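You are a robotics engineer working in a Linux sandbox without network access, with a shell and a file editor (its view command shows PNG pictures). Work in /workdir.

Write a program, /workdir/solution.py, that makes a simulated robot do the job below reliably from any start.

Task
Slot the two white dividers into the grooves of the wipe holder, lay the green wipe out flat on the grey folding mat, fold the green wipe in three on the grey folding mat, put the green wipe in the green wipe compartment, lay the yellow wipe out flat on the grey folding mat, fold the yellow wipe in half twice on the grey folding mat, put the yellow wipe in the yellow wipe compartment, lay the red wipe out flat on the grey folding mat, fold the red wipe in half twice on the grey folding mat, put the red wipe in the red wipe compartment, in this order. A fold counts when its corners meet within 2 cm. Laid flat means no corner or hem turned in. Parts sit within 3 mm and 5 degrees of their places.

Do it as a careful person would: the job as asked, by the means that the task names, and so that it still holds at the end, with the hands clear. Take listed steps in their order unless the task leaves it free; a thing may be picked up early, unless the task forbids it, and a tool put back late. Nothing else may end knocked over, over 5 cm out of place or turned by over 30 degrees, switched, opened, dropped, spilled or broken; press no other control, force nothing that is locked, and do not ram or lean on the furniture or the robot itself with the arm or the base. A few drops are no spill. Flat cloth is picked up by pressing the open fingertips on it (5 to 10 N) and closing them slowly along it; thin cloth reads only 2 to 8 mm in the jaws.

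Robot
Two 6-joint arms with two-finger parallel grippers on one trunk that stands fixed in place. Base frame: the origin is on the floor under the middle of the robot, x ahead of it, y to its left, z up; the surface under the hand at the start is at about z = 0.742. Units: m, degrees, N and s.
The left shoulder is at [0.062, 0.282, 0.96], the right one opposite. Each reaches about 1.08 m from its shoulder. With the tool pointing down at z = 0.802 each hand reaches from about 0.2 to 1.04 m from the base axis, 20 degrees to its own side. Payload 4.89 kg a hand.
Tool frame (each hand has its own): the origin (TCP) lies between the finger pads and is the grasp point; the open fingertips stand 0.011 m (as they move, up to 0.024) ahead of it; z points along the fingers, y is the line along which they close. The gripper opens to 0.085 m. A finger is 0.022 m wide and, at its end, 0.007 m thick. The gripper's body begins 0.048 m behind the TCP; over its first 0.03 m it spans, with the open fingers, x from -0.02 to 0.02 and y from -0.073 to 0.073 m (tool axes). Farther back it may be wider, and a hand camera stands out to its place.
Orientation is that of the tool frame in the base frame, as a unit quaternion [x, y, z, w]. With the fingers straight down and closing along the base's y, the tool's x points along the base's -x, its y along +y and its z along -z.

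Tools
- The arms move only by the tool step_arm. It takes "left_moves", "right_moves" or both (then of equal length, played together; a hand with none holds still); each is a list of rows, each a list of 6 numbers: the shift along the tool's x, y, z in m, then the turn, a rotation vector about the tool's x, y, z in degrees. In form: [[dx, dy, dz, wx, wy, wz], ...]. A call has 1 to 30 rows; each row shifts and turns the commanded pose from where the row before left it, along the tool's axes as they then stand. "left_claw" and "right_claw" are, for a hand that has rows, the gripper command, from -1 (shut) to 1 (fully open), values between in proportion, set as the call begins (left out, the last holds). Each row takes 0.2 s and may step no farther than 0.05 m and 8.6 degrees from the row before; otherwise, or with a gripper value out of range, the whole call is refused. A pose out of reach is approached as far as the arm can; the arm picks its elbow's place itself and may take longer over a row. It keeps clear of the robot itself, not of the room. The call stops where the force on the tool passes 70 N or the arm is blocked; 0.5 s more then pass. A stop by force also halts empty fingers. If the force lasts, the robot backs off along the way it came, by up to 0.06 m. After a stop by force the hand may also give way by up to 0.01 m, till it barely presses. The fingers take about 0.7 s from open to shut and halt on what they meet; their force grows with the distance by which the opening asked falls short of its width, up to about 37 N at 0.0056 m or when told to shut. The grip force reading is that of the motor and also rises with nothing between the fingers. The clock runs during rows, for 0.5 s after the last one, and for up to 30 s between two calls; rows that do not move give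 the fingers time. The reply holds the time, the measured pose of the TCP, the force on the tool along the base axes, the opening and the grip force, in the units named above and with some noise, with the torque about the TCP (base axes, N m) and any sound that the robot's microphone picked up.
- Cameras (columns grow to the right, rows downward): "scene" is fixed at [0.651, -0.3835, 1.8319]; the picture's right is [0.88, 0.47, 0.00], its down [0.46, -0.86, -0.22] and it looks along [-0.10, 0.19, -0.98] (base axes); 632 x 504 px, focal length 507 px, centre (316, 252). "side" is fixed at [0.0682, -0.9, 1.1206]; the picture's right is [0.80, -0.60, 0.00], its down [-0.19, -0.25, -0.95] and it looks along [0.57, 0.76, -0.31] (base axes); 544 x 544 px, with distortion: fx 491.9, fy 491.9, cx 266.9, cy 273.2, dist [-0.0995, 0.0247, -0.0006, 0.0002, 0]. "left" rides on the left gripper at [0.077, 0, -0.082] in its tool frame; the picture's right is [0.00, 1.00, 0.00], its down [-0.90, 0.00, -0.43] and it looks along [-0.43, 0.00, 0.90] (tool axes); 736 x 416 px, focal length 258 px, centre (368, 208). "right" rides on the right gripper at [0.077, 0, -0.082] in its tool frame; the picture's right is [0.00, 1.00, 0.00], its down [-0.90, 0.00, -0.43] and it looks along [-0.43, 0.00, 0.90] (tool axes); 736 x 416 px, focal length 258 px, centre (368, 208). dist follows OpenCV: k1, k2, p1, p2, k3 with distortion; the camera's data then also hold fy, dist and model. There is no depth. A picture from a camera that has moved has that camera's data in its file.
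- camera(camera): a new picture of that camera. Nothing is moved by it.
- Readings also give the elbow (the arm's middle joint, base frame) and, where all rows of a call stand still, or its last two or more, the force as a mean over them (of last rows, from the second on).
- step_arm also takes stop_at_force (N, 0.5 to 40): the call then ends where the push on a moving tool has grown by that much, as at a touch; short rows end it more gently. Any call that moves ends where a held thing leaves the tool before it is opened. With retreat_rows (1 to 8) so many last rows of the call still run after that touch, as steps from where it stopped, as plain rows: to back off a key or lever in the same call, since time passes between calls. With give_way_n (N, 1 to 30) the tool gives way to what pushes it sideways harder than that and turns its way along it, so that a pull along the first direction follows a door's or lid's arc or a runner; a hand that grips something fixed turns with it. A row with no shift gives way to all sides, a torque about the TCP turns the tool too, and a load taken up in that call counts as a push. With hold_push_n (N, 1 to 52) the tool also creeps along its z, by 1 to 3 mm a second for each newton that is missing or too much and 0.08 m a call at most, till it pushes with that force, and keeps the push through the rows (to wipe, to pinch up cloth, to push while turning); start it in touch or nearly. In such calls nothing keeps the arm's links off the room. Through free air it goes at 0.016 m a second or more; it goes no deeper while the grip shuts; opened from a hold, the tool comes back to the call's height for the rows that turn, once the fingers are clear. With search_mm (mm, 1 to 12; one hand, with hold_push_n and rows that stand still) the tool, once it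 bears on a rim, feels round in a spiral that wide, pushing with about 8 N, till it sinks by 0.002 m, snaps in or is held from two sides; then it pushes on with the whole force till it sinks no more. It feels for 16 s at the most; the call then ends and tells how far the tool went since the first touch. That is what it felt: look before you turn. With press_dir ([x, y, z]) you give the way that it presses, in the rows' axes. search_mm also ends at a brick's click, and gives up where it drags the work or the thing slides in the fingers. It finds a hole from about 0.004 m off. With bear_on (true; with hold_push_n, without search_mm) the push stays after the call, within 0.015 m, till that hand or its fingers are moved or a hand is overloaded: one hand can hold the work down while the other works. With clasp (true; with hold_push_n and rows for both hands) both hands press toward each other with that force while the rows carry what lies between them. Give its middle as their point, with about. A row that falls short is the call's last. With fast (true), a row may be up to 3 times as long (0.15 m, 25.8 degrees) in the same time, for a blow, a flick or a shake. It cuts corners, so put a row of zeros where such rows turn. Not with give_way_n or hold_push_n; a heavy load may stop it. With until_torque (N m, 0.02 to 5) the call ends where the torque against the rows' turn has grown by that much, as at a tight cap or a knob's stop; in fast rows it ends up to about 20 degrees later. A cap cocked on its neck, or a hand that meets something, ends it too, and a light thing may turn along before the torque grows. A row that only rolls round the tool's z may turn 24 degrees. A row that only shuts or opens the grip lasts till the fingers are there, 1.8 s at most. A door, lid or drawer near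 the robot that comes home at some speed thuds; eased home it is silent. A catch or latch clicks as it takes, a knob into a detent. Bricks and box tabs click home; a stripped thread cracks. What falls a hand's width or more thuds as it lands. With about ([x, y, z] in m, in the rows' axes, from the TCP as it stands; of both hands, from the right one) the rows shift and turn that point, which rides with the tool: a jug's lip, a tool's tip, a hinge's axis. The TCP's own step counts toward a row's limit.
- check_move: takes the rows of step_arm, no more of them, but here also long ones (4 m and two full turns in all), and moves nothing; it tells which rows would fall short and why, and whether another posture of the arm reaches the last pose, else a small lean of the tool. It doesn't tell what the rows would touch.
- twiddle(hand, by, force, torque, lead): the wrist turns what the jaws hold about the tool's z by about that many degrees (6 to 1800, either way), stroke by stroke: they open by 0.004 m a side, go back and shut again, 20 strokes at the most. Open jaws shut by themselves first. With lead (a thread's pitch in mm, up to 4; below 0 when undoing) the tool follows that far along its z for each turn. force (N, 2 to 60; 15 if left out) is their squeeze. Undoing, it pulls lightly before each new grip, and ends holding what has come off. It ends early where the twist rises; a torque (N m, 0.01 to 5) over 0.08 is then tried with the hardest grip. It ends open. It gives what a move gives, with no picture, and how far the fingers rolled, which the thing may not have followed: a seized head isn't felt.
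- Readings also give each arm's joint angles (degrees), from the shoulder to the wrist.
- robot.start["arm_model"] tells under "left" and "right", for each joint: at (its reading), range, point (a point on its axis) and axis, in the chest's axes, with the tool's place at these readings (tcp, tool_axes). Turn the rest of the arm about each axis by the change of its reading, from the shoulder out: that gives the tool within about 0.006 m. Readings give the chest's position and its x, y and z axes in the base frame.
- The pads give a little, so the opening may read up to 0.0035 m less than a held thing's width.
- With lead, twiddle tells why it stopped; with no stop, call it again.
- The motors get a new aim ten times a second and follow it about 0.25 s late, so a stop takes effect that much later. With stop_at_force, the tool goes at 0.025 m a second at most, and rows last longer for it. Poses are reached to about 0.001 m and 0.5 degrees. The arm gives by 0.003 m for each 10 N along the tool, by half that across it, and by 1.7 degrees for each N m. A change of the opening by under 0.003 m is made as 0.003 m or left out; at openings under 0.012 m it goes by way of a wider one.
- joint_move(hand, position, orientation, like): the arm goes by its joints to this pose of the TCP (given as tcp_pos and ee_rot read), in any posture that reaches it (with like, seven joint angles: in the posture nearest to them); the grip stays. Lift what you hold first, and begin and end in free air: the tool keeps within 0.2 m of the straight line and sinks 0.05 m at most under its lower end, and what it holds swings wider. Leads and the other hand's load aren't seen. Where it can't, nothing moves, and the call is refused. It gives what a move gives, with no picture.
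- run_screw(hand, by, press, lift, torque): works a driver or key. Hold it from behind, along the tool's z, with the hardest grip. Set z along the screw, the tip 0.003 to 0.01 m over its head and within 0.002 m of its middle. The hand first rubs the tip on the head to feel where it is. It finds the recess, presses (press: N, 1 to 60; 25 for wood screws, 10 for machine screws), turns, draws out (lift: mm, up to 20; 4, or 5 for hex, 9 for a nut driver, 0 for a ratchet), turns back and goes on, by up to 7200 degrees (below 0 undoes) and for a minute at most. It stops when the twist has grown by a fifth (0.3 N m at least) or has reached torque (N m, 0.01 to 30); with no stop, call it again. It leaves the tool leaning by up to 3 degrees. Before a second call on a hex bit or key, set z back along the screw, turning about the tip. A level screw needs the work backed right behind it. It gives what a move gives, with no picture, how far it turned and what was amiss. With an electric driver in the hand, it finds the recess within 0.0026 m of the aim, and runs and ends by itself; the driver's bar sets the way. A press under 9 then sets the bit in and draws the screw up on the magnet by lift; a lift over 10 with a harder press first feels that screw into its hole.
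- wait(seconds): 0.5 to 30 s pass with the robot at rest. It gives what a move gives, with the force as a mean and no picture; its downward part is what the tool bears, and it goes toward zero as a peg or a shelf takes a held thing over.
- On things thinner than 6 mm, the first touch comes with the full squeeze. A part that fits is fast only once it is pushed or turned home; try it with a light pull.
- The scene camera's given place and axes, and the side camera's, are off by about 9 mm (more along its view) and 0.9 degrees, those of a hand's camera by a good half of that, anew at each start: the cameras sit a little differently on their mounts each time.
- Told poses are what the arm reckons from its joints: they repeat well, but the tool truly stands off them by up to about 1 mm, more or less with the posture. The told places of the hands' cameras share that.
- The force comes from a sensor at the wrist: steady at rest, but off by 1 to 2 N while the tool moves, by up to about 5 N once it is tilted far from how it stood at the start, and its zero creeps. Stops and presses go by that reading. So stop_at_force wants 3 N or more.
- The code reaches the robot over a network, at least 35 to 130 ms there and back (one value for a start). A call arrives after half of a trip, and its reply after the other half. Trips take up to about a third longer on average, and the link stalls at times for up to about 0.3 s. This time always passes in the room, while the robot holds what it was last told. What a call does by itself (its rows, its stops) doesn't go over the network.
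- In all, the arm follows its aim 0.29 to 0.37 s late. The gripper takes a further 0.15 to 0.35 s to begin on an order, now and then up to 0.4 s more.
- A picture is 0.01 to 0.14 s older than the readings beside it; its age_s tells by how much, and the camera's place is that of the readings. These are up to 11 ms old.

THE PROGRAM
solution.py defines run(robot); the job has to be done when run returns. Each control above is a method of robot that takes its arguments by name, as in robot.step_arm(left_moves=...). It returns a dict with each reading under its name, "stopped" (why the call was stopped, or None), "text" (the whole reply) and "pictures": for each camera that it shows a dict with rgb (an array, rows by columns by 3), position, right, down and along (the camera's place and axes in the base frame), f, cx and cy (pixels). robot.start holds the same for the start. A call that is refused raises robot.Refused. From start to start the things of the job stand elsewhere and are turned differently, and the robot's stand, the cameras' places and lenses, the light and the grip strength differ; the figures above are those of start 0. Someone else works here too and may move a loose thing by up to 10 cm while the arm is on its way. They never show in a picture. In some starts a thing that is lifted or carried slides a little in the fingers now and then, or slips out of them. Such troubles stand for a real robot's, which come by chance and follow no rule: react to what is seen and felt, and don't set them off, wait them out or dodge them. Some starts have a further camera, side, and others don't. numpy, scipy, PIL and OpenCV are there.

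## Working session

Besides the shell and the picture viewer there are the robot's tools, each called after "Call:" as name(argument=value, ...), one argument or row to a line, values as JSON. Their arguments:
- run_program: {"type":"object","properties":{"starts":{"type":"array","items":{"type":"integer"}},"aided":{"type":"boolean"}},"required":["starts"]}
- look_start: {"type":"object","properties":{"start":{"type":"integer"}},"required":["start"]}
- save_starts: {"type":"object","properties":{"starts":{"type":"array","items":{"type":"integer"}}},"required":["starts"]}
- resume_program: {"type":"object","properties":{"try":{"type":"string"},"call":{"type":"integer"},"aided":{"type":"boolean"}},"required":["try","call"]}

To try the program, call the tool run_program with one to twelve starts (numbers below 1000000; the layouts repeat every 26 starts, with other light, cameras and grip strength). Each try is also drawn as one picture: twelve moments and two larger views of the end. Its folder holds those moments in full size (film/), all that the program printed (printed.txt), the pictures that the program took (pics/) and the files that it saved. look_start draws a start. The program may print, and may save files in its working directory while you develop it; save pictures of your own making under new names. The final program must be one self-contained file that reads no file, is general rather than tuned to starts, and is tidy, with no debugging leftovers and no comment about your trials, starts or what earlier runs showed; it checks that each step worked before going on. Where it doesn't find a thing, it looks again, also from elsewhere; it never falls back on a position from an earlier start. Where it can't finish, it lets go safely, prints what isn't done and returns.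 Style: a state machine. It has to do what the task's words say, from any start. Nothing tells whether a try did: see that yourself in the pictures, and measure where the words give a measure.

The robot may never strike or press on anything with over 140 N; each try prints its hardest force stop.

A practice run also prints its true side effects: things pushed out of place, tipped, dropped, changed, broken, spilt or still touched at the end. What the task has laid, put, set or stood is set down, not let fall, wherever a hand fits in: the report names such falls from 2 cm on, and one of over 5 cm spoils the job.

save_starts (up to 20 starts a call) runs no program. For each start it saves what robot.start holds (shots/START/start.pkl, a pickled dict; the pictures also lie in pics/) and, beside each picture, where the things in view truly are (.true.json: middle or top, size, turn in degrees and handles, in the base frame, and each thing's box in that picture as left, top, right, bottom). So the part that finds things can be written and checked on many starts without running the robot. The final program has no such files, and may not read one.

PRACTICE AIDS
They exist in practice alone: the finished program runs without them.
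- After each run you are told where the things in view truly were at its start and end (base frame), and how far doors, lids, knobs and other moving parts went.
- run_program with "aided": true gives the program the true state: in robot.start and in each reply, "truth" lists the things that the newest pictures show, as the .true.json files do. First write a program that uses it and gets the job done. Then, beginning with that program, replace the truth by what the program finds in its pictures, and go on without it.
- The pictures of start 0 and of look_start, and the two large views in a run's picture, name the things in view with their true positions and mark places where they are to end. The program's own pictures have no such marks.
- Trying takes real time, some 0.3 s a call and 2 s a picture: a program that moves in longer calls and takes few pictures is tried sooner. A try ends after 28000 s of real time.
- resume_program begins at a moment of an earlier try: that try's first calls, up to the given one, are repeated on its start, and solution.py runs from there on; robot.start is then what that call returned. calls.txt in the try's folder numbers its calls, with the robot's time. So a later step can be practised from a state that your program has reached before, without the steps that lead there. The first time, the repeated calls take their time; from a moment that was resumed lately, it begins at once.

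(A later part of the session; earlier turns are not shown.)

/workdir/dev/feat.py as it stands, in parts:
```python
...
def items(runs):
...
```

Call:
run_program(
  starts=[729,731,733,735,737,739,741,743,745,747,749,751],
)

```text
start 729: the program ran to its end; ended at 1968 s after 1084 calls; force stops 1, the hardest at 70 N; side effects: none; picture: runs/140_start729/film.png
truly, at the start (base frame, m): white divider middle [0.751, -0.365, 0.78], turned -90.0 degrees; white divider middle [0.795, -0.365, 0.78], turned -90.0 degrees; green wipe middle [0.838, 0.109, 0.756], its own corners [[0.867, 0.136, 0.741], [0.816, 0.206, 0.761], [0.777, 0.029, 0.741], [0.871, 0.016, 0.743]], 26% lying open; grey folding mat top [0.538, -0.005, 0.741], turned -90.0 degrees; green wipe compartment top [0.644, -0.373, 0.744], turned -90.0 degrees; yellow wipe middle [0.483, 0.299, 0.756], its own corners [[0.458, 0.273, 0.741], [0.521, 0.206, 0.758], [0.549, 0.387, 0.741], [0.451, 0.408, 0.742]], 30% lying open; yellow wipe compartment top [0.482, -0.287, 0.744], turned -90.0 degrees; red wipe middle [0.72, 0.341, 0.755], its own corners [[0.682, 0.363, 0.741], [0.62, 0.293, 0.756], [0.81, 0.301, 0.741], [0.819, 0.417, 0.742]], 33% lying open; red wipe compartment top [0.482, -0.459, 0.744], turned -90.0 degrees
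truly, at the end (base frame, m): white divider middle [0.573, -0.286, 0.772], turned -90.0 degrees; white divider middle [0.573, -0.458, 0.772], turned -90.0 degrees; green wipe middle [0.638, -0.373, 0.748], its own corners [[0.595, -0.242, 0.759], [0.6, -0.509, 0.76], [0.658, -0.498, 0.752], [0.671, -0.237, 0.748]], 35% lying open; grey folding mat top [0.538, -0.005, 0.741], turned -90.0 degrees; green wipe compartment top [0.644, -0.373, 0.744], turned -90.0 degrees; yellow wipe middle [0.466, -0.283, 0.749], its own corners [[0.399, -0.225, 0.755], [0.4, -0.231, 0.764], [0.401, -0.218, 0.749], [0.403, -0.217, 0.752]], 26% lying open; yellow wipe compartment top [0.482, -0.287, 0.744], turned -90.0 degrees; red wipe middle [0.596, 0.027, 0.75], its own corners [[0.673, -0.13, 0.753], [0.522, -0.039, 0.754], [0.675, 0.137, 0.742], [0.689, 0.129, 0.752]], 54% lying open; red wipe compartment top [0.482, -0.459, 0.744], turned -90.0 degrees
the green wipe does not lie well in its compartment
the green wipe does not lie well in its compartment
the green wipe does not lie well in its compartment
spread: the pinch did not catch the wipe
spread: the pinch did not catch the wipe
spread: the pinch did not catch the wipe
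check fold: the fold is not true
check fold: the fold is not true
CUT OFF by the clock at 1965 s in inspect_wipe
Not done: the red wipe

start 731: the program ran to its end; ended at 804 s after 433 calls; force stops 0; side effects: none; picture: runs/140_start731/film.png
truly, at the start (base frame, m): white divider middle [0.851, -0.365, 0.78], turned -90.0 degrees; white divider middle [0.895, -0.365, 0.78], turned -90.0 degrees; green wipe middle [0.965, 0.05, 0.755], its own corners [[0.987, 0.089, 0.741], [0.927, 0.143, 0.749], [0.958, -0.041, 0.741], [1.034, -0.049, 0.743]], 30% lying open; grey folding mat top [0.638, -0.005, 0.741], turned -90.0 degrees; green wipe compartment top [0.744, -0.373, 0.744], turned -90.0 degrees; yellow wipe middle [0.571, 0.346, 0.757], its own corners [[0.56, 0.313, 0.741], [0.637, 0.269, 0.752], [0.578, 0.431, 0.741], [0.498, 0.413, 0.741]], 34% lying open; yellow wipe compartment top [0.582, -0.287, 0.744], turned -90.0 degrees; red wipe middle [0.848, 0.358, 0.757], its own corners [[0.817, 0.393, 0.741], [0.754, 0.327, 0.765], [0.925, 0.272, 0.741], [0.938, 0.363, 0.741]], 29% lying open; red wipe compartment top [0.582, -0.459, 0.744], turned -90.0 degrees
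truly, at the end (base frame, m): white divider middle [0.673, -0.287, 0.772], turned -90.0 degrees; white divider middle [0.673, -0.459, 0.772], turned -90.0 degrees; green wipe middle [0.743, -0.372, 0.748], its own corners [[0.79, -0.504, 0.745], [0.783, -0.232, 0.75], [0.704, -0.246, 0.763], [0.711, -0.5, 0.766]], 35% lying open; grey folding mat top [0.638, -0.005, 0.741], turned -90.0 degrees; green wipe compartment top [0.744, -0.373, 0.744], turned -90.0 degrees; yellow wipe middle [0.568, -0.289, 0.75], its own corners [[0.508, -0.219, 0.75], [0.509, -0.222, 0.76], [0.506, -0.227, 0.761], [0.502, -0.229, 0.746]], 25% lying open; yellow wipe compartment top [0.582, -0.287, 0.744], turned -90.0 degrees; red wipe middle [0.568, -0.462, 0.75], its own corners [[0.504, -0.395, 0.745], [0.5, -0.401, 0.757], [0.502, -0.4, 0.755], [0.505, -0.403, 0.752]], 25% lying open; red wipe compartment top [0.582, -0.459, 0.744], turned -90.0 degrees
check fold: the fold is not true
Done.

start 733: the program ran to its end; ended at 1952 s after 1131 calls; force stops 0; side effects: none; picture: runs/140_start733/film.png
truly, at the start (base frame, m): white divider middle [0.801, -0.365, 0.78], turned -90.0 degrees; white divider middle [0.845, -0.365, 0.78], turned -90.0 degrees; green wipe middle [0.883, 0.091, 0.757], its own corners [[0.896, 0.126, 0.741], [0.83, 0.182, 0.761], [0.881, -0.025, 0.75], [0.893, 0.008, 0.741]], 28% lying open; grey folding mat top [0.588, -0.005, 0.741], turned -90.0 degrees; green wipe compartment top [0.694, -0.373, 0.744], turned -90.0 degrees; yellow wipe middle [0.545, 0.321, 0.755], its own corners [[0.543, 0.292, 0.741], [0.601, 0.229, 0.755], [0.515, 0.383, 0.743], [0.524, 0.403, 0.741]], 26% lying open; yellow wipe compartment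 top [0.532, -0.287, 0.744], turned -90.0 degrees; red wipe middle [0.814, 0.385, 0.754], its own corners [[0.773, 0.411, 0.741], [0.715, 0.346, 0.751], [0.909, 0.336, 0.741], [0.929, 0.454, 0.743]], 33% lying open; red wipe compartment top [0.532, -0.459, 0.744], turned -90.0 degrees
truly, at the end (base frame, m): white divider middle [0.623, -0.286, 0.772], turned -90.0 degrees; white divider middle [0.623, -0.457, 0.772], turned -90.0 degrees; green wipe middle [0.698, -0.369, 0.748], its own corners [[0.738, -0.227, 0.752], [0.66, -0.237, 0.752], [0.661, -0.501, 0.755], [0.74, -0.502, 0.747]], 35% lying open; grey folding mat top [0.588, -0.005, 0.741], turned -90.0 degrees; green wipe compartment top [0.694, -0.373, 0.744], turned -90.0 degrees; yellow wipe middle [0.519, -0.287, 0.749], its own corners [[0.458, -0.218, 0.756], [0.461, -0.219, 0.746], [0.464, -0.213, 0.748], [0.457, -0.221, 0.755]], 25% lying open; yellow wipe compartment top [0.532, -0.287, 0.744], turned -90.0 degrees; red wipe middle [0.576, 0.013, 0.744], its own corners [[0.715, -0.124, 0.746], [0.712, 0.133, 0.743], [0.44, 0.151, 0.742], [0.454, -0.117, 0.76]], 95% lying open; red wipe compartment top [0.532, -0.459, 0.744], turned -90.0 degrees
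check fold: the fold is not true
spread: the pinch did not catch the wipe
check fold: the fold is not true
check fold: the fold is not true
the red wipe does not lie well in its compartment
check fold: the fold is not true
spread: the wipe slipped from the fingers
check fold: the fold is not true
CUT OFF by the clock at 1947 s in inspect_wipe
Not done: the red wipe

start 735: the program ran to its end; ended at 1173 s after 640 calls; force stops 0; side effects: none; picture: runs/140_start735/film.png
truly, at the start (base frame, m): white divider middle [0.851, -0.415, 0.78], turned -90.0 degrees; white divider middle [0.895, -0.415, 0.78], turned -90.0 degrees; green wipe middle [0.907, 0.023, 0.755], its own corners [[0.93, 0.065, 0.741], [0.858, 0.117, 0.767], [0.851, -0.068, 0.741], [0.956, -0.08, 0.743]], 30% lying open; grey folding mat top [0.638, -0.055, 0.741], turned -90.0 degrees; green wipe compartment top [0.744, -0.423, 0.744], turned -90.0 degrees; yellow wipe middle [0.571, 0.302, 0.757], its own corners [[0.551, 0.259, 0.741], [0.622, 0.212, 0.751], [0.58, 0.39, 0.742], [0.523, 0.387, 0.741]], 32% lying open; yellow wipe compartment top [0.582, -0.337, 0.744], turned -90.0 degrees; red wipe middle [0.816, 0.343, 0.756], its own corners [[0.774, 0.365, 0.741], [0.72, 0.298, 0.755], [0.907, 0.298, 0.741], [0.914, 0.45, 0.743]], 37% lying open; red wipe compartment top [0.582, -0.509, 0.744], turned -90.0 degrees
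truly, at the end (base frame, m): white divider middle [0.673, -0.338, 0.772], turned -90.0 degrees; white divider middle [0.673, -0.508, 0.772], turned -90.0 degrees; green wipe middle [0.744, -0.434, 0.751], its own corners [[0.787, -0.547, 0.745], [0.784, -0.299, 0.749], [0.696, -0.301, 0.759], [0.71, -0.553, 0.755]], 30% lying open; grey folding mat top [0.638, -0.055, 0.741], turned -90.0 degrees; green wipe compartment top [0.744, -0.423, 0.744], turned -90.0 degrees; yellow wipe middle [0.589, -0.33, 0.75], its own corners [[0.533, -0.258, 0.754], [0.528, -0.264, 0.746], [0.526, -0.268, 0.763], [0.531, -0.284, 0.75]], 26% lying open; yellow wipe compartment top [0.582, -0.337, 0.744], turned -90.0 degrees; red wipe middle [0.582, -0.507, 0.75], its own corners [[0.524, -0.436, 0.752], [0.519, -0.444, 0.748], [0.519, -0.443, 0.764], [0.517, -0.448, 0.763]], 26% lying open; red wipe compartment top [0.582, -0.509, 0.744], turned -90.0 degrees
check fold: the fold is not true
the red wipe does not lie well in its compartment
Done.

start 737: the program ran to its end; ended at 2073 s after 1173 calls; force stops 2, the hardest at 70 N; side effects: none; picture: runs/140_start737/film.png
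truly, at the start (base frame, m): white divider middle [0.851, -0.315, 0.78], turned -90.0 degrees; white divider middle [0.895, -0.315, 0.78], turned -90.0 degrees; green wipe middle [0.945, 0.1, 0.756], its own corners [[0.969, 0.131, 0.741], [0.907, 0.194, 0.763], [0.848, 0.034, 0.741], [0.963, -0.002, 0.745]], 31% lying open; grey folding mat top [0.638, 0.045, 0.741], turned -90.0 degrees; green wipe compartment top [0.744, -0.323, 0.744], turned -90.0 degrees; yellow wipe middle [0.548, 0.394, 0.756], its own corners [[0.52, 0.358, 0.741], [0.583, 0.293, 0.75], [0.608, 0.481, 0.741], [0.471, 0.508, 0.744]], 36% lying open; yellow wipe compartment top [0.582, -0.237, 0.744], turned -90.0 degrees; red wipe middle [0.806, 0.421, 0.756], its own corners [[0.778, 0.449, 0.741], [0.701, 0.412, 0.753], [0.884, 0.385, 0.742], [0.916, 0.487, 0.746]], 35% lying open; red wipe compartment top [0.582, -0.409, 0.744], turned -90.0 degrees
truly, at the end (base frame, m): white divider middle [0.673, -0.237, 0.772], turned -90.0 degrees; white divider middle [0.673, -0.409, 0.772], turned -90.0 degrees; green wipe middle [0.747, -0.322, 0.749], its own corners [[0.699, -0.19, 0.752], [0.786, -0.186, 0.747], [0.765, -0.441, 0.745], [0.723, -0.448, 0.756]], 34% lying open; grey folding mat top [0.638, 0.045, 0.741], turned -90.0 degrees; green wipe compartment top [0.744, -0.323, 0.744], turned -90.0 degrees; yellow wipe middle [0.572, -0.241, 0.749], its own corners [[0.504, -0.179, 0.745], [0.505, -0.178, 0.749], [0.499, -0.181, 0.757], [0.511, -0.188, 0.756]], 25% lying open; yellow wipe compartment top [0.582, -0.237, 0.744], turned -90.0 degrees; red wipe middle [0.648, 0.085, 0.753], its own corners [[0.733, 0.22, 0.742], [0.573, 0.068, 0.742], [0.497, -0.005, 0.742], [0.625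, 0.056, 0.742]], 38% lying open; red wipe compartment top [0.582, -0.409, 0.744], turned -90.0 degrees
check fold: the fold is not true
the yellow wipe does not lie well in its compartment
spread: the pinch did not catch the wipe
spread: the wipe slipped from the fingers
the yellow wipe does not lie well in its compartment
the yellow wipe does not lie well in its compartment
check fold: the fold is not true
the yellow wipe does not lie well in its compartment
the yellow wipe does not lie well in its compartment
the red wipe does not lie well in its compartment
CUT OFF by the clock at 2069 s in inspect_wipe
Not done: the red wipe

start 739: the program ran to its end; ended at 1131 s after 639 calls; force stops 0; side effects: none; picture: runs/140_start739/film.png
truly, at the start (base frame, m): white divider middle [0.851, -0.365, 0.78], turned -90.0 degrees; white divider middle [0.895, -0.365, 0.78], turned -90.0 degrees; green wipe middle [0.932, 0.068, 0.755], its own corners [[0.946, 0.103, 0.741], [0.894, 0.162, 0.76], [0.898, -0.029, 0.741], [0.989, -0.034, 0.743]], 31% lying open; grey folding mat top [0.638, -0.005, 0.741], turned -90.0 degrees; green wipe compartment top [0.744, -0.373, 0.744], turned -90.0 degrees; yellow wipe middle [0.579, 0.386, 0.755], its own corners [[0.579, 0.351, 0.741], [0.646, 0.303, 0.752], [0.558, 0.46, 0.741], [0.542, 0.462, 0.741]], 30% lying open; yellow wipe compartment top [0.582, -0.287, 0.744], turned -90.0 degrees; red wipe middle [0.831, 0.383, 0.755], its own corners [[0.794, 0.396, 0.741], [0.75, 0.308, 0.763], [0.939, 0.324, 0.741], [0.92, 0.485, 0.743]], 35% lying open; red wipe compartment top [0.582, -0.459, 0.744], turned -90.0 degrees
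truly, at the end (base frame, m): white divider middle [0.673, -0.286, 0.772], turned -90.0 degrees; white divider middle [0.673, -0.46, 0.772], turned -90.0 degrees; green wipe middle [0.751, -0.365, 0.749], its own corners [[0.713, -0.494, 0.75], [0.778, -0.483, 0.745], [0.807, -0.228, 0.752], [0.725, -0.242, 0.768]], 35% lying open; grey folding mat top [0.638, -0.005, 0.741], turned -90.0 degrees; green wipe compartment top [0.744, -0.373, 0.744], turned -90.0 degrees; yellow wipe middle [0.571, -0.285, 0.75], its own corners [[0.514, -0.22, 0.767], [0.508, -0.222, 0.745], [0.514, -0.214, 0.749], [0.512, -0.231, 0.756]], 24% lying open; yellow wipe compartment top [0.582, -0.287, 0.744], turned -90.0 degrees; red wipe middle [0.571, -0.454, 0.75], its own corners [[0.514, -0.383, 0.759], [0.514, -0.384, 0.752], [0.514, -0.384, 0.749], [0.507, -0.392, 0.745]], 24% lying open; red wipe compartment top [0.582, -0.459, 0.744], turned -90.0 degrees
spread: the pinch did not catch the wipe
spread: the pinch did not catch the wipe
check fold: the fold is not true
the red wipe does not lie well in its compartment
Done.

start 741: the program ran to its end; ended at 684 s after 386 calls; force stops 0; side effects: none; picture: runs/140_start741/film.png
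truly, at the start (base frame, m): white divider middle [0.851, -0.365, 0.78], turned -90.0 degrees; white divider middle [0.895, -0.365, 0.78], turned -90.0 degrees; green wipe middle [0.964, 0.058, 0.756], its own corners [[0.984, 0.099, 0.741], [0.918, 0.156, 0.759], [0.938, -0.033, 0.741], [1.025, -0.015, 0.742]], 30% lying open; grey folding mat top [0.638, -0.005, 0.741], turned -90.0 degrees; green wipe compartment top [0.744, -0.373, 0.744], turned -90.0 degrees; yellow wipe middle [0.556, 0.337, 0.755], its own corners [[0.548, 0.316, 0.741], [0.569, 0.24, 0.752], [0.619, 0.416, 0.743], [0.536, 0.446, 0.743]], 30% lying open; yellow wipe compartment top [0.582, -0.287, 0.744], turned -90.0 degrees; red wipe middle [0.824, 0.385, 0.755], its own corners [[0.785, 0.402, 0.741], [0.725, 0.345, 0.749], [0.911, 0.362, 0.741], [0.923, 0.486, 0.741]], 37% lying open; red wipe compartment top [0.582, -0.459, 0.744], turned -90.0 degrees
truly, at the end (base frame, m): white divider middle [0.673, -0.286, 0.772], turned -90.0 degrees; white divider middle [0.673, -0.459, 0.772], turned -90.0 degrees; green wipe middle [0.746, -0.372, 0.748], its own corners [[0.769, -0.501, 0.747], [0.713, -0.503, 0.755], [0.713, -0.234, 0.752], [0.796, -0.237, 0.751]], 35% lying open; grey folding mat top [0.638, -0.005, 0.741], turned -90.0 degrees; green wipe compartment top [0.744, -0.373, 0.744], turned -90.0 degrees; yellow wipe middle [0.57, -0.286, 0.749], its own corners [[0.501, -0.225, 0.755], [0.507, -0.221, 0.753], [0.505, -0.224, 0.748], [0.504, -0.227, 0.762]], 24% lying open; yellow wipe compartment top [0.582, -0.287, 0.744], turned -90.0 degrees; red wipe middle [0.583, -0.46, 0.749], its own corners [[0.517, -0.397, 0.745], [0.519, -0.404, 0.768], [0.515, -0.4, 0.759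], [0.518, -0.399, 0.756]], 25% lying open; red wipe compartment top [0.582, -0.459, 0.744], turned -90.0 degrees
Done.

start 743: the program ran to its end; ended at 1918 s after 1113 calls; force stops 0; side effects: none; picture: runs/140_start743/film.png
truly, at the start (base frame, m): white divider middle [0.801, -0.465, 0.78], turned -90.0 degrees; white divider middle [0.845, -0.465, 0.78], turned -90.0 degrees; green wipe middle [0.879, -0.055, 0.755], its own corners [[0.899, -0.019, 0.741], [0.836, 0.044, 0.754], [0.821, -0.149, 0.741], [0.955, -0.166, 0.743]], 35% lying open; grey folding mat top [0.588, -0.105, 0.741], turned -90.0 degrees; green wipe compartment top [0.694, -0.473, 0.744], turned -90.0 degrees; yellow wipe middle [0.502, 0.266, 0.754], its own corners [[0.509, 0.233, 0.741], [0.572, 0.181, 0.751], [0.485, 0.322, 0.751], [0.422, 0.372, 0.742]], 31% lying open; yellow wipe compartment top [0.532, -0.387, 0.744], turned -90.0 degrees; red wipe middle [0.824, 0.271, 0.757], its own corners [[0.801, 0.282, 0.741], [0.737, 0.229, 0.759], [0.847, 0.274, 0.764], [0.929, 0.318, 0.744]], 28% lying open; red wipe compartment top [0.532, -0.559, 0.744], turned -90.0 degrees
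truly, at the end (base frame, m): white divider middle [0.624, -0.387, 0.772], turned -90.0 degrees; white divider middle [0.624, -0.558, 0.772], turned -90.0 degrees; green wipe middle [0.695, -0.471, 0.747], its own corners [[0.74, -0.599, 0.748], [0.661, -0.603, 0.749], [0.657, -0.337, 0.753], [0.739, -0.332, 0.752]], 35% lying open; grey folding mat top [0.588, -0.105, 0.741], turned -90.0 degrees; green wipe compartment top [0.694, -0.473, 0.744], turned -90.0 degrees; yellow wipe middle [0.643, -0.058, 0.746], its own corners [[0.484, -0.168, 0.742], [0.733, -0.199, 0.742], [0.793, 0.036, 0.741], [0.548, 0.095, 0.741]], 83% lying open; yellow wipe compartment top [0.532, -0.387, 0.744], turned -90.0 degrees; red wipe middle [0.824, 0.271, 0.757], its own corners [[0.801, 0.282, 0.741], [0.737, 0.229, 0.759], [0.847, 0.274, 0.764], [0.929, 0.318, 0.744]], 28% lying open; red wipe compartment top [0.532, -0.559, 0.744], turned -90.0 degrees
spread: the pinch did not catch the wipe
the yellow wipe does not lie well in its compartment
the yellow wipe does not lie well in its compartment
the yellow wipe does not lie well in its compartment
check fold: the fold is not true
check fold: the fold is not true
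check fold: the fold is not true
take corner: the fingers did not catch the corner
spread: the pinch did not catch the wipe
CUT OFF by the clock at 1915 s in inspect_wipe
Not done: the yellow wipe, the red wipe

start 745: the program ran to its end; ended at 657 s after 362 calls; force stops 0; side effects: none; picture: runs/140_start745/film.png
truly, at the start (base frame, m): white divider middle [0.751, -0.415, 0.78], turned -90.0 degrees; white divider middle [0.795, -0.415, 0.78], turned -90.0 degrees; green wipe middle [0.835, -0.01, 0.754], its own corners [[0.85, 0.032, 0.741], [0.8, 0.091, 0.745], [0.817, -0.079, 0.741], [0.889, -0.098, 0.741]], 41% lying open; grey folding mat top [0.538, -0.055, 0.741], turned -90.0 degrees; green wipe compartment top [0.644, -0.423, 0.744], turned -90.0 degrees; yellow wipe middle [0.473, 0.319, 0.755], its own corners [[0.455, 0.296, 0.741], [0.489, 0.214, 0.748], [0.522, 0.402, 0.741], [0.459, 0.421, 0.741]], 34% lying open; yellow wipe compartment top [0.482, -0.337, 0.744], turned -90.0 degrees; red wipe middle [0.729, 0.33, 0.754], its own corners [[0.693, 0.354, 0.741], [0.617, 0.317, 0.753], [0.772, 0.326, 0.756], [0.815, 0.406, 0.743]], 31% lying open; red wipe compartment top [0.482, -0.509, 0.744], turned -90.0 degrees
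truly, at the end (base frame, m): white divider middle [0.573, -0.337, 0.772], turned -90.0 degrees; white divider middle [0.574, -0.509, 0.772], turned -90.0 degrees; green wipe middle [0.647, -0.42, 0.748], its own corners [[0.688, -0.534, 0.745], [0.608, -0.552, 0.756], [0.614, -0.284, 0.751], [0.696, -0.285, 0.752]], 34% lying open; grey folding mat top [0.538, -0.055, 0.741], turned -90.0 degrees; green wipe compartment top [0.644, -0.423, 0.744], turned -90.0 degrees; yellow wipe middle [0.469, -0.338, 0.749], its own corners [[0.411, -0.268, 0.758], [0.408, -0.271, 0.745], [0.413, -0.269, 0.747], [0.418, -0.284, 0.748]], 25% lying open; yellow wipe compartment top [0.482, -0.337, 0.744], turned -90.0 degrees; red wipe middle [0.47, -0.511, 0.749], its own corners [[0.411, -0.439, 0.749], [0.404, -0.449, 0.748], [0.408, -0.446, 0.763], [0.402, -0.451, 0.754]], 25% lying open; red wipe compartment top [0.482, -0.509, 0.744], turned -90.0 degrees
Done.

start 747: the program ran to its end; ended at 1024 s after 571 calls; force stops 0; side effects: none; picture: runs/140_start747/film.png
truly, at the start (base frame, m): white divider middle [0.851, -0.465, 0.78], turned -90.0 degrees; white divider middle [0.895, -0.465, 0.78], turned -90.0 degrees; green wipe middle [0.969, -0.032, 0.754], its own corners [[0.974, 0.007, 0.741], [0.905, 0.052, 0.756], [0.936, -0.127, 0.741], [1.061, -0.134, 0.742]], 34% lying open; grey folding mat top [0.638, -0.105, 0.741], turned -90.0 degrees; green wipe compartment top [0.744, -0.473, 0.744], turned -90.0 degrees; yellow wipe middle [0.587, 0.192, 0.756], its own corners [[0.573, 0.159, 0.741], [0.631, 0.101, 0.753], [0.638, 0.286, 0.741], [0.495, 0.29, 0.743]], 34% lying open; yellow wipe compartment top [0.582, -0.387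, 0.744], turned -90.0 degrees; red wipe middle [0.883, 0.248, 0.755], its own corners [[0.843, 0.275, 0.741], [0.783, 0.221, 0.748], [0.967, 0.188, 0.741], [0.972, 0.298, 0.741]], 37% lying open; red wipe compartment top [0.582, -0.559, 0.744], turned -90.0 degrees
truly, at the end (base frame, m): white divider middle [0.673, -0.386, 0.772], turned -90.0 degrees; white divider middle [0.674, -0.559, 0.772], turned -90.0 degrees; green wipe middle [0.747, -0.483, 0.75], its own corners [[0.717, -0.608, 0.759], [0.778, -0.598, 0.749], [0.784, -0.348, 0.746], [0.725, -0.348, 0.754]], 34% lying open; grey folding mat top [0.638, -0.105, 0.741], turned -90.0 degrees; green wipe compartment top [0.744, -0.473, 0.744], turned -90.0 degrees; yellow wipe middle [0.569, -0.384, 0.75], its own corners [[0.513, -0.316, 0.762], [0.508, -0.317, 0.761], [0.518, -0.308, 0.753], [0.512, -0.318, 0.745]], 25% lying open; yellow wipe compartment top [0.582, -0.387, 0.744], turned -90.0 degrees; red wipe middle [0.569, -0.562, 0.75], its own corners [[0.507, -0.5, 0.764], [0.508, -0.497, 0.746], [0.512, -0.492, 0.754], [0.505, -0.505, 0.759]], 25% lying open; red wipe compartment top [0.582, -0.559, 0.744], turned -90.0 degrees
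check fold: the fold is not true
Done.

start 749: the program ran to its end; ended at 2194 s after 1191 calls; force stops 0; side effects: none; picture: runs/140_start749/film.png
truly, at the start (base frame, m): white divider middle [0.851, -0.365, 0.78], turned -90.0 degrees; white divider middle [0.895, -0.365, 0.78], turned -90.0 degrees; green wipe middle [0.923, 0.056, 0.754], its own corners [[0.944, 0.097, 0.741], [0.878, 0.157, 0.761], [0.896, -0.043, 0.741], [0.954, -0.047, 0.741]], 30% lying open; grey folding mat top [0.638, -0.005, 0.741], turned -90.0 degrees; green wipe compartment top [0.744, -0.373, 0.744], turned -90.0 degrees; yellow wipe middle [0.555, 0.335, 0.756], its own corners [[0.538, 0.313, 0.741], [0.576, 0.231, 0.75], [0.593, 0.413, 0.741], [0.548, 0.435, 0.741]], 32% lying open; yellow wipe compartment top [0.582, -0.287, 0.744], turned -90.0 degrees; red wipe middle [0.871, 0.384, 0.755], its own corners [[0.839, 0.395, 0.741], [0.788, 0.325, 0.756], [0.967, 0.336, 0.741], [0.955, 0.495, 0.745]], 37% lying open; red wipe compartment top [0.582, -0.459, 0.744], turned -90.0 degrees
truly, at the end (base frame, m): white divider middle [0.674, -0.286, 0.772], turned -90.0 degrees; white divider middle [0.673, -0.459, 0.772], turned -90.0 degrees; green wipe middle [0.746, -0.373, 0.747], its own corners [[0.786, -0.504, 0.745], [0.712, -0.509, 0.752], [0.706, -0.24, 0.751], [0.792, -0.234, 0.748]], 36% lying open; grey folding mat top [0.638, -0.005, 0.741], turned -90.0 degrees; green wipe compartment top [0.744, -0.373, 0.744], turned -90.0 degrees; yellow wipe middle [0.573, -0.288, 0.749], its own corners [[0.506, -0.225, 0.745], [0.501, -0.231, 0.749], [0.499, -0.231, 0.747], [0.509, -0.226, 0.749]], 25% lying open; yellow wipe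 compartment top [0.582, -0.287, 0.744], turned -90.0 degrees; red wipe middle [0.657, -0.026, 0.747], its own corners [[0.515, -0.119, 0.752], [0.72, -0.069, 0.743], [0.803, 0.059, 0.744], [0.54, 0.104, 0.742]], 70% lying open; red wipe compartment top [0.582, -0.459, 0.744], turned -90.0 degrees
spread: the pinch did not catch the wipe
spread: the wipe slipped from the fingers
spread: a hand was held up on its way
check fold: the fold is not true
check fold: the fold is not true
check fold: the fold is not true
draw out: the wipe slipped from the fingers
check fold: the fold is not true
check fold: the fold is not true
CUT OFF by the clock at 2191 s in inspect_wipe
Not done: the red wipe

start 751: the program ran to its end; ended at 1507 s after 892 calls; force stops 1, the hardest at 70 N; side effects: none; picture: runs/140_start751/film.png
truly, at the start (base frame, m): white divider middle [0.751, -0.465, 0.78], turned -90.0 degrees; white divider middle [0.795, -0.465, 0.78], turned -90.0 degrees; green wipe middle [0.848, 0.019, 0.757], its own corners [[0.874, 0.054, 0.741], [0.816, 0.109, 0.757], [0.859, -0.016, 0.741], [0.899, -0.078, 0.743]], 25% lying open; grey folding mat top [0.538, -0.105, 0.741], turned -90.0 degrees; green wipe compartment top [0.644, -0.473, 0.744], turned -90.0 degrees; yellow wipe middle [0.479, 0.278, 0.757], its own corners [[0.471, 0.247, 0.741], [0.559, 0.216, 0.751], [0.514, 0.382, 0.741], [0.384, 0.355, 0.741]], 33% lying open; yellow wipe compartment top [0.482, -0.387, 0.744], turned -90.0 degrees; red wipe middle [0.72, 0.24, 0.755], its own corners [[0.682, 0.263, 0.741], [0.62, 0.193, 0.756], [0.81, 0.2, 0.741], [0.819, 0.316, 0.742]], 33% lying open; red wipe compartment top [0.482, -0.559, 0.744], turned -90.0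 degrees
truly, at the end (base frame, m): white divider middle [0.573, -0.387, 0.772], turned -90.0 degrees; white divider middle [0.573, -0.559, 0.772], turned -90.0 degrees; green wipe middle [0.645, -0.485, 0.75], its own corners [[0.684, -0.596, 0.745], [0.607, -0.605, 0.756], [0.613, -0.354, 0.758], [0.691, -0.35, 0.747]], 34% lying open; grey folding mat top [0.538, -0.105, 0.741], turned -90.0 degrees; green wipe compartment top [0.644, -0.473, 0.744], turned -90.0 degrees; yellow wipe middle [0.488, -0.388, 0.75], its own corners [[0.423, -0.321, 0.745], [0.426, -0.326, 0.748], [0.424, -0.327, 0.757], [0.426, -0.331, 0.761]], 25% lying open; yellow wipe compartment top [0.482, -0.387, 0.744], turned -90.0 degrees; red wipe middle [0.48, -0.556, 0.75], its own corners [[0.432, -0.482, 0.758], [0.429, -0.503, 0.752], [0.423, -0.494, 0.772], [0.424, -0.489, 0.748]], 25% lying open; red wipe compartment top [0.482, -0.559, 0.744], turned -90.0 degrees
check fold: the fold is not true
the red wipe does not lie well in its compartment
spread: the wipe has been moved
check fold: the fold is not true
take corner: the fingers did not catch the corner
spread: the pinch did not catch the wipe
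Done.
```

```bash
cd /workdir && ./final.sh && cmp solution.py old/final_R2.py && grep -n -E "import time|CUT OFF|_STOP|log\.txt|DBG|truth" solution.py; python3 -c "import solution; print(callable(solution.run))"; tail -4 solution.py
python3 - <<'P'
import numpy as np, itertools
R={731:([[0.79,-0.504,0.745],[0.783,-0.232,0.75],[0.704,-0.246,0.763],[0.711,-0.5,0.766]],[[0.508,-0.219,0.75],[0.509,-0.222,0.76],[0.506,-0.227,0.761],[0.502,-0.229,0.746]],[[0.504,-0.395,0.745],[0.5,-0.401,0.757],[0.502,-0.4,0.755],[0.505,-0.403,0.752]]),
735:([[0.787,-0.547,0.745],[0.784,-0.299,0.749],[0.696,-0.301,0.759],[0.71,-0.553,0.755]],[[0.533,-0.258,0.754],[0.528,-0.264,0.746],[0.526,-0.268,0.763],[0.531,-0.284,0.75]],[[0.524,-0.436,0.752],[0.519,-0.444,0.748],[0.519,-0.443,0.764],[0.517,-0.448,0.763]]),
739:([[0.713,-0.494,0.75],[0.778,-0.483,0.745],[0.807,-0.228,0.752],[0.725,-0.242,0.768]],[[0.514,-0.22,0.767],[0.508,-0.222,0.745],[0.514,-0.214,0.749],[0.512,-0.231,0.756]],[[0.514,-0.383,0.759],[0.514,-0.384,0.752],[0.514,-0.384,0.749],[0.507,-0.392,0.745]]),
741:([[0.769,-0.501,0.747],[0.713,-0.503,0.755],[0.713,-0.234,0.752],[0.796,-0.237,0.751]],[[0.501,-0.225,0.755],[0.507,-0.221,0.753],[0.505,-0.224,0.748],[0.504,-0.227,0.762]],[[0.517,-0.397,0.745],[0.519,-0.404,0.768],[0.515,-0.4,0.759],[0.518,-0.399,0.756]]),
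745:([[0.688,-0.534,0.745],[0.608,-0.552,0.756],[0.614,-0.284,0.751],[0.696,-0.285,0.752]],[[0.411,-0.268,0.758],[0.408,-0.271,0.745],[0.413,-0.269,0.747],[0.418,-0.284,0.748]],[[0.411,-0.439,0.749],[0.404,-0.449,0.748],[0.408,-0.446,0.763],[0.402,-0.451,0.754]]),
747:([[0.717,-0.608,0.759],[0.778,-0.598,0.749],[0.784,-0.348,0.746],[0.725,-0.348,0.754]],[[0.513,-0.316,0.762],[0.508,-0.317,0.761],[0.518,-0.308,0.753],[0.512,-0.318,0.745]],[[0.507,-0.5,0.764],[0.508,-0.497,0.746],[0.512,-0.492,0.754],[0.505,-0.505,0.759]]),
751:([[0.684,-0.596,0.745],[0.607,-0.605,0.756],[0.613,-0.354,0.758],[0.691,-0.35,0.747]],[[0.423,-0.321,0.745],[0.426,-0.326,0.748],[0.424,-0.327,0.757],[0.426,-0.331,0.761]],[[0.432,-0.482,0.758],[0.429,-0.503,0.752],[0.423,-0.494,0.772],[0.424,-0.489,0.748]])}
for k,(g,y,r) in R.items():
    g=np.array(g); ys=np.sort(g[:,1])
    sp=lambda c,n:round(1000*max(np.linalg.norm(np.subtract(a,b)[:n]) for a,b in itertools.combinations(c,2)),1)
    print(k,'green ends',round(1000*(ys[1]-ys[0])),round(1000*(ys[3]-ys[2])),'yellow 2d/3d',sp(y,2),sp(y,3),'red 2d/3d',sp(r,2),sp(r,3))
P
```

```text
undefined set()
unused ['_', 'check_fold', 'check_slot', 'check_stowed', 'fold_again', 'free_divider', 'inspect_wipe', 'raise_divider', 'slot_divider', 'take_divider']
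attrs set, never read set()
1991 lines; longest 151
True


def run(robot):
    Job(robot).run()
731 green ends 4 14 yellow 2d/3d 11.7 17.1 red 2d/3d 8.1 14.0
735 green ends 6 2 yellow 2d/3d 26.1 26.4 red 2d/3d 13.9 17.7
739 green ends 11 14 yellow 2d/3d 17.1 22.9 red 2d/3d 11.4 18.1
741 green ends 2 3 yellow 2d/3d 7.2 14.4 red 2d/3d 7.3 24.1
745 green ends 18 1 yellow 2d/3d 17.5 20.1 red 2d/3d 15.0 15.9
747 green ends 10 0 yellow 2d/3d 13.5 17.1 red 2d/3d 14.8 18.3
751 green ends 9 4 yellow 2d/3d 10.4 19.1 red 2d/3d 21.2 24.5
```

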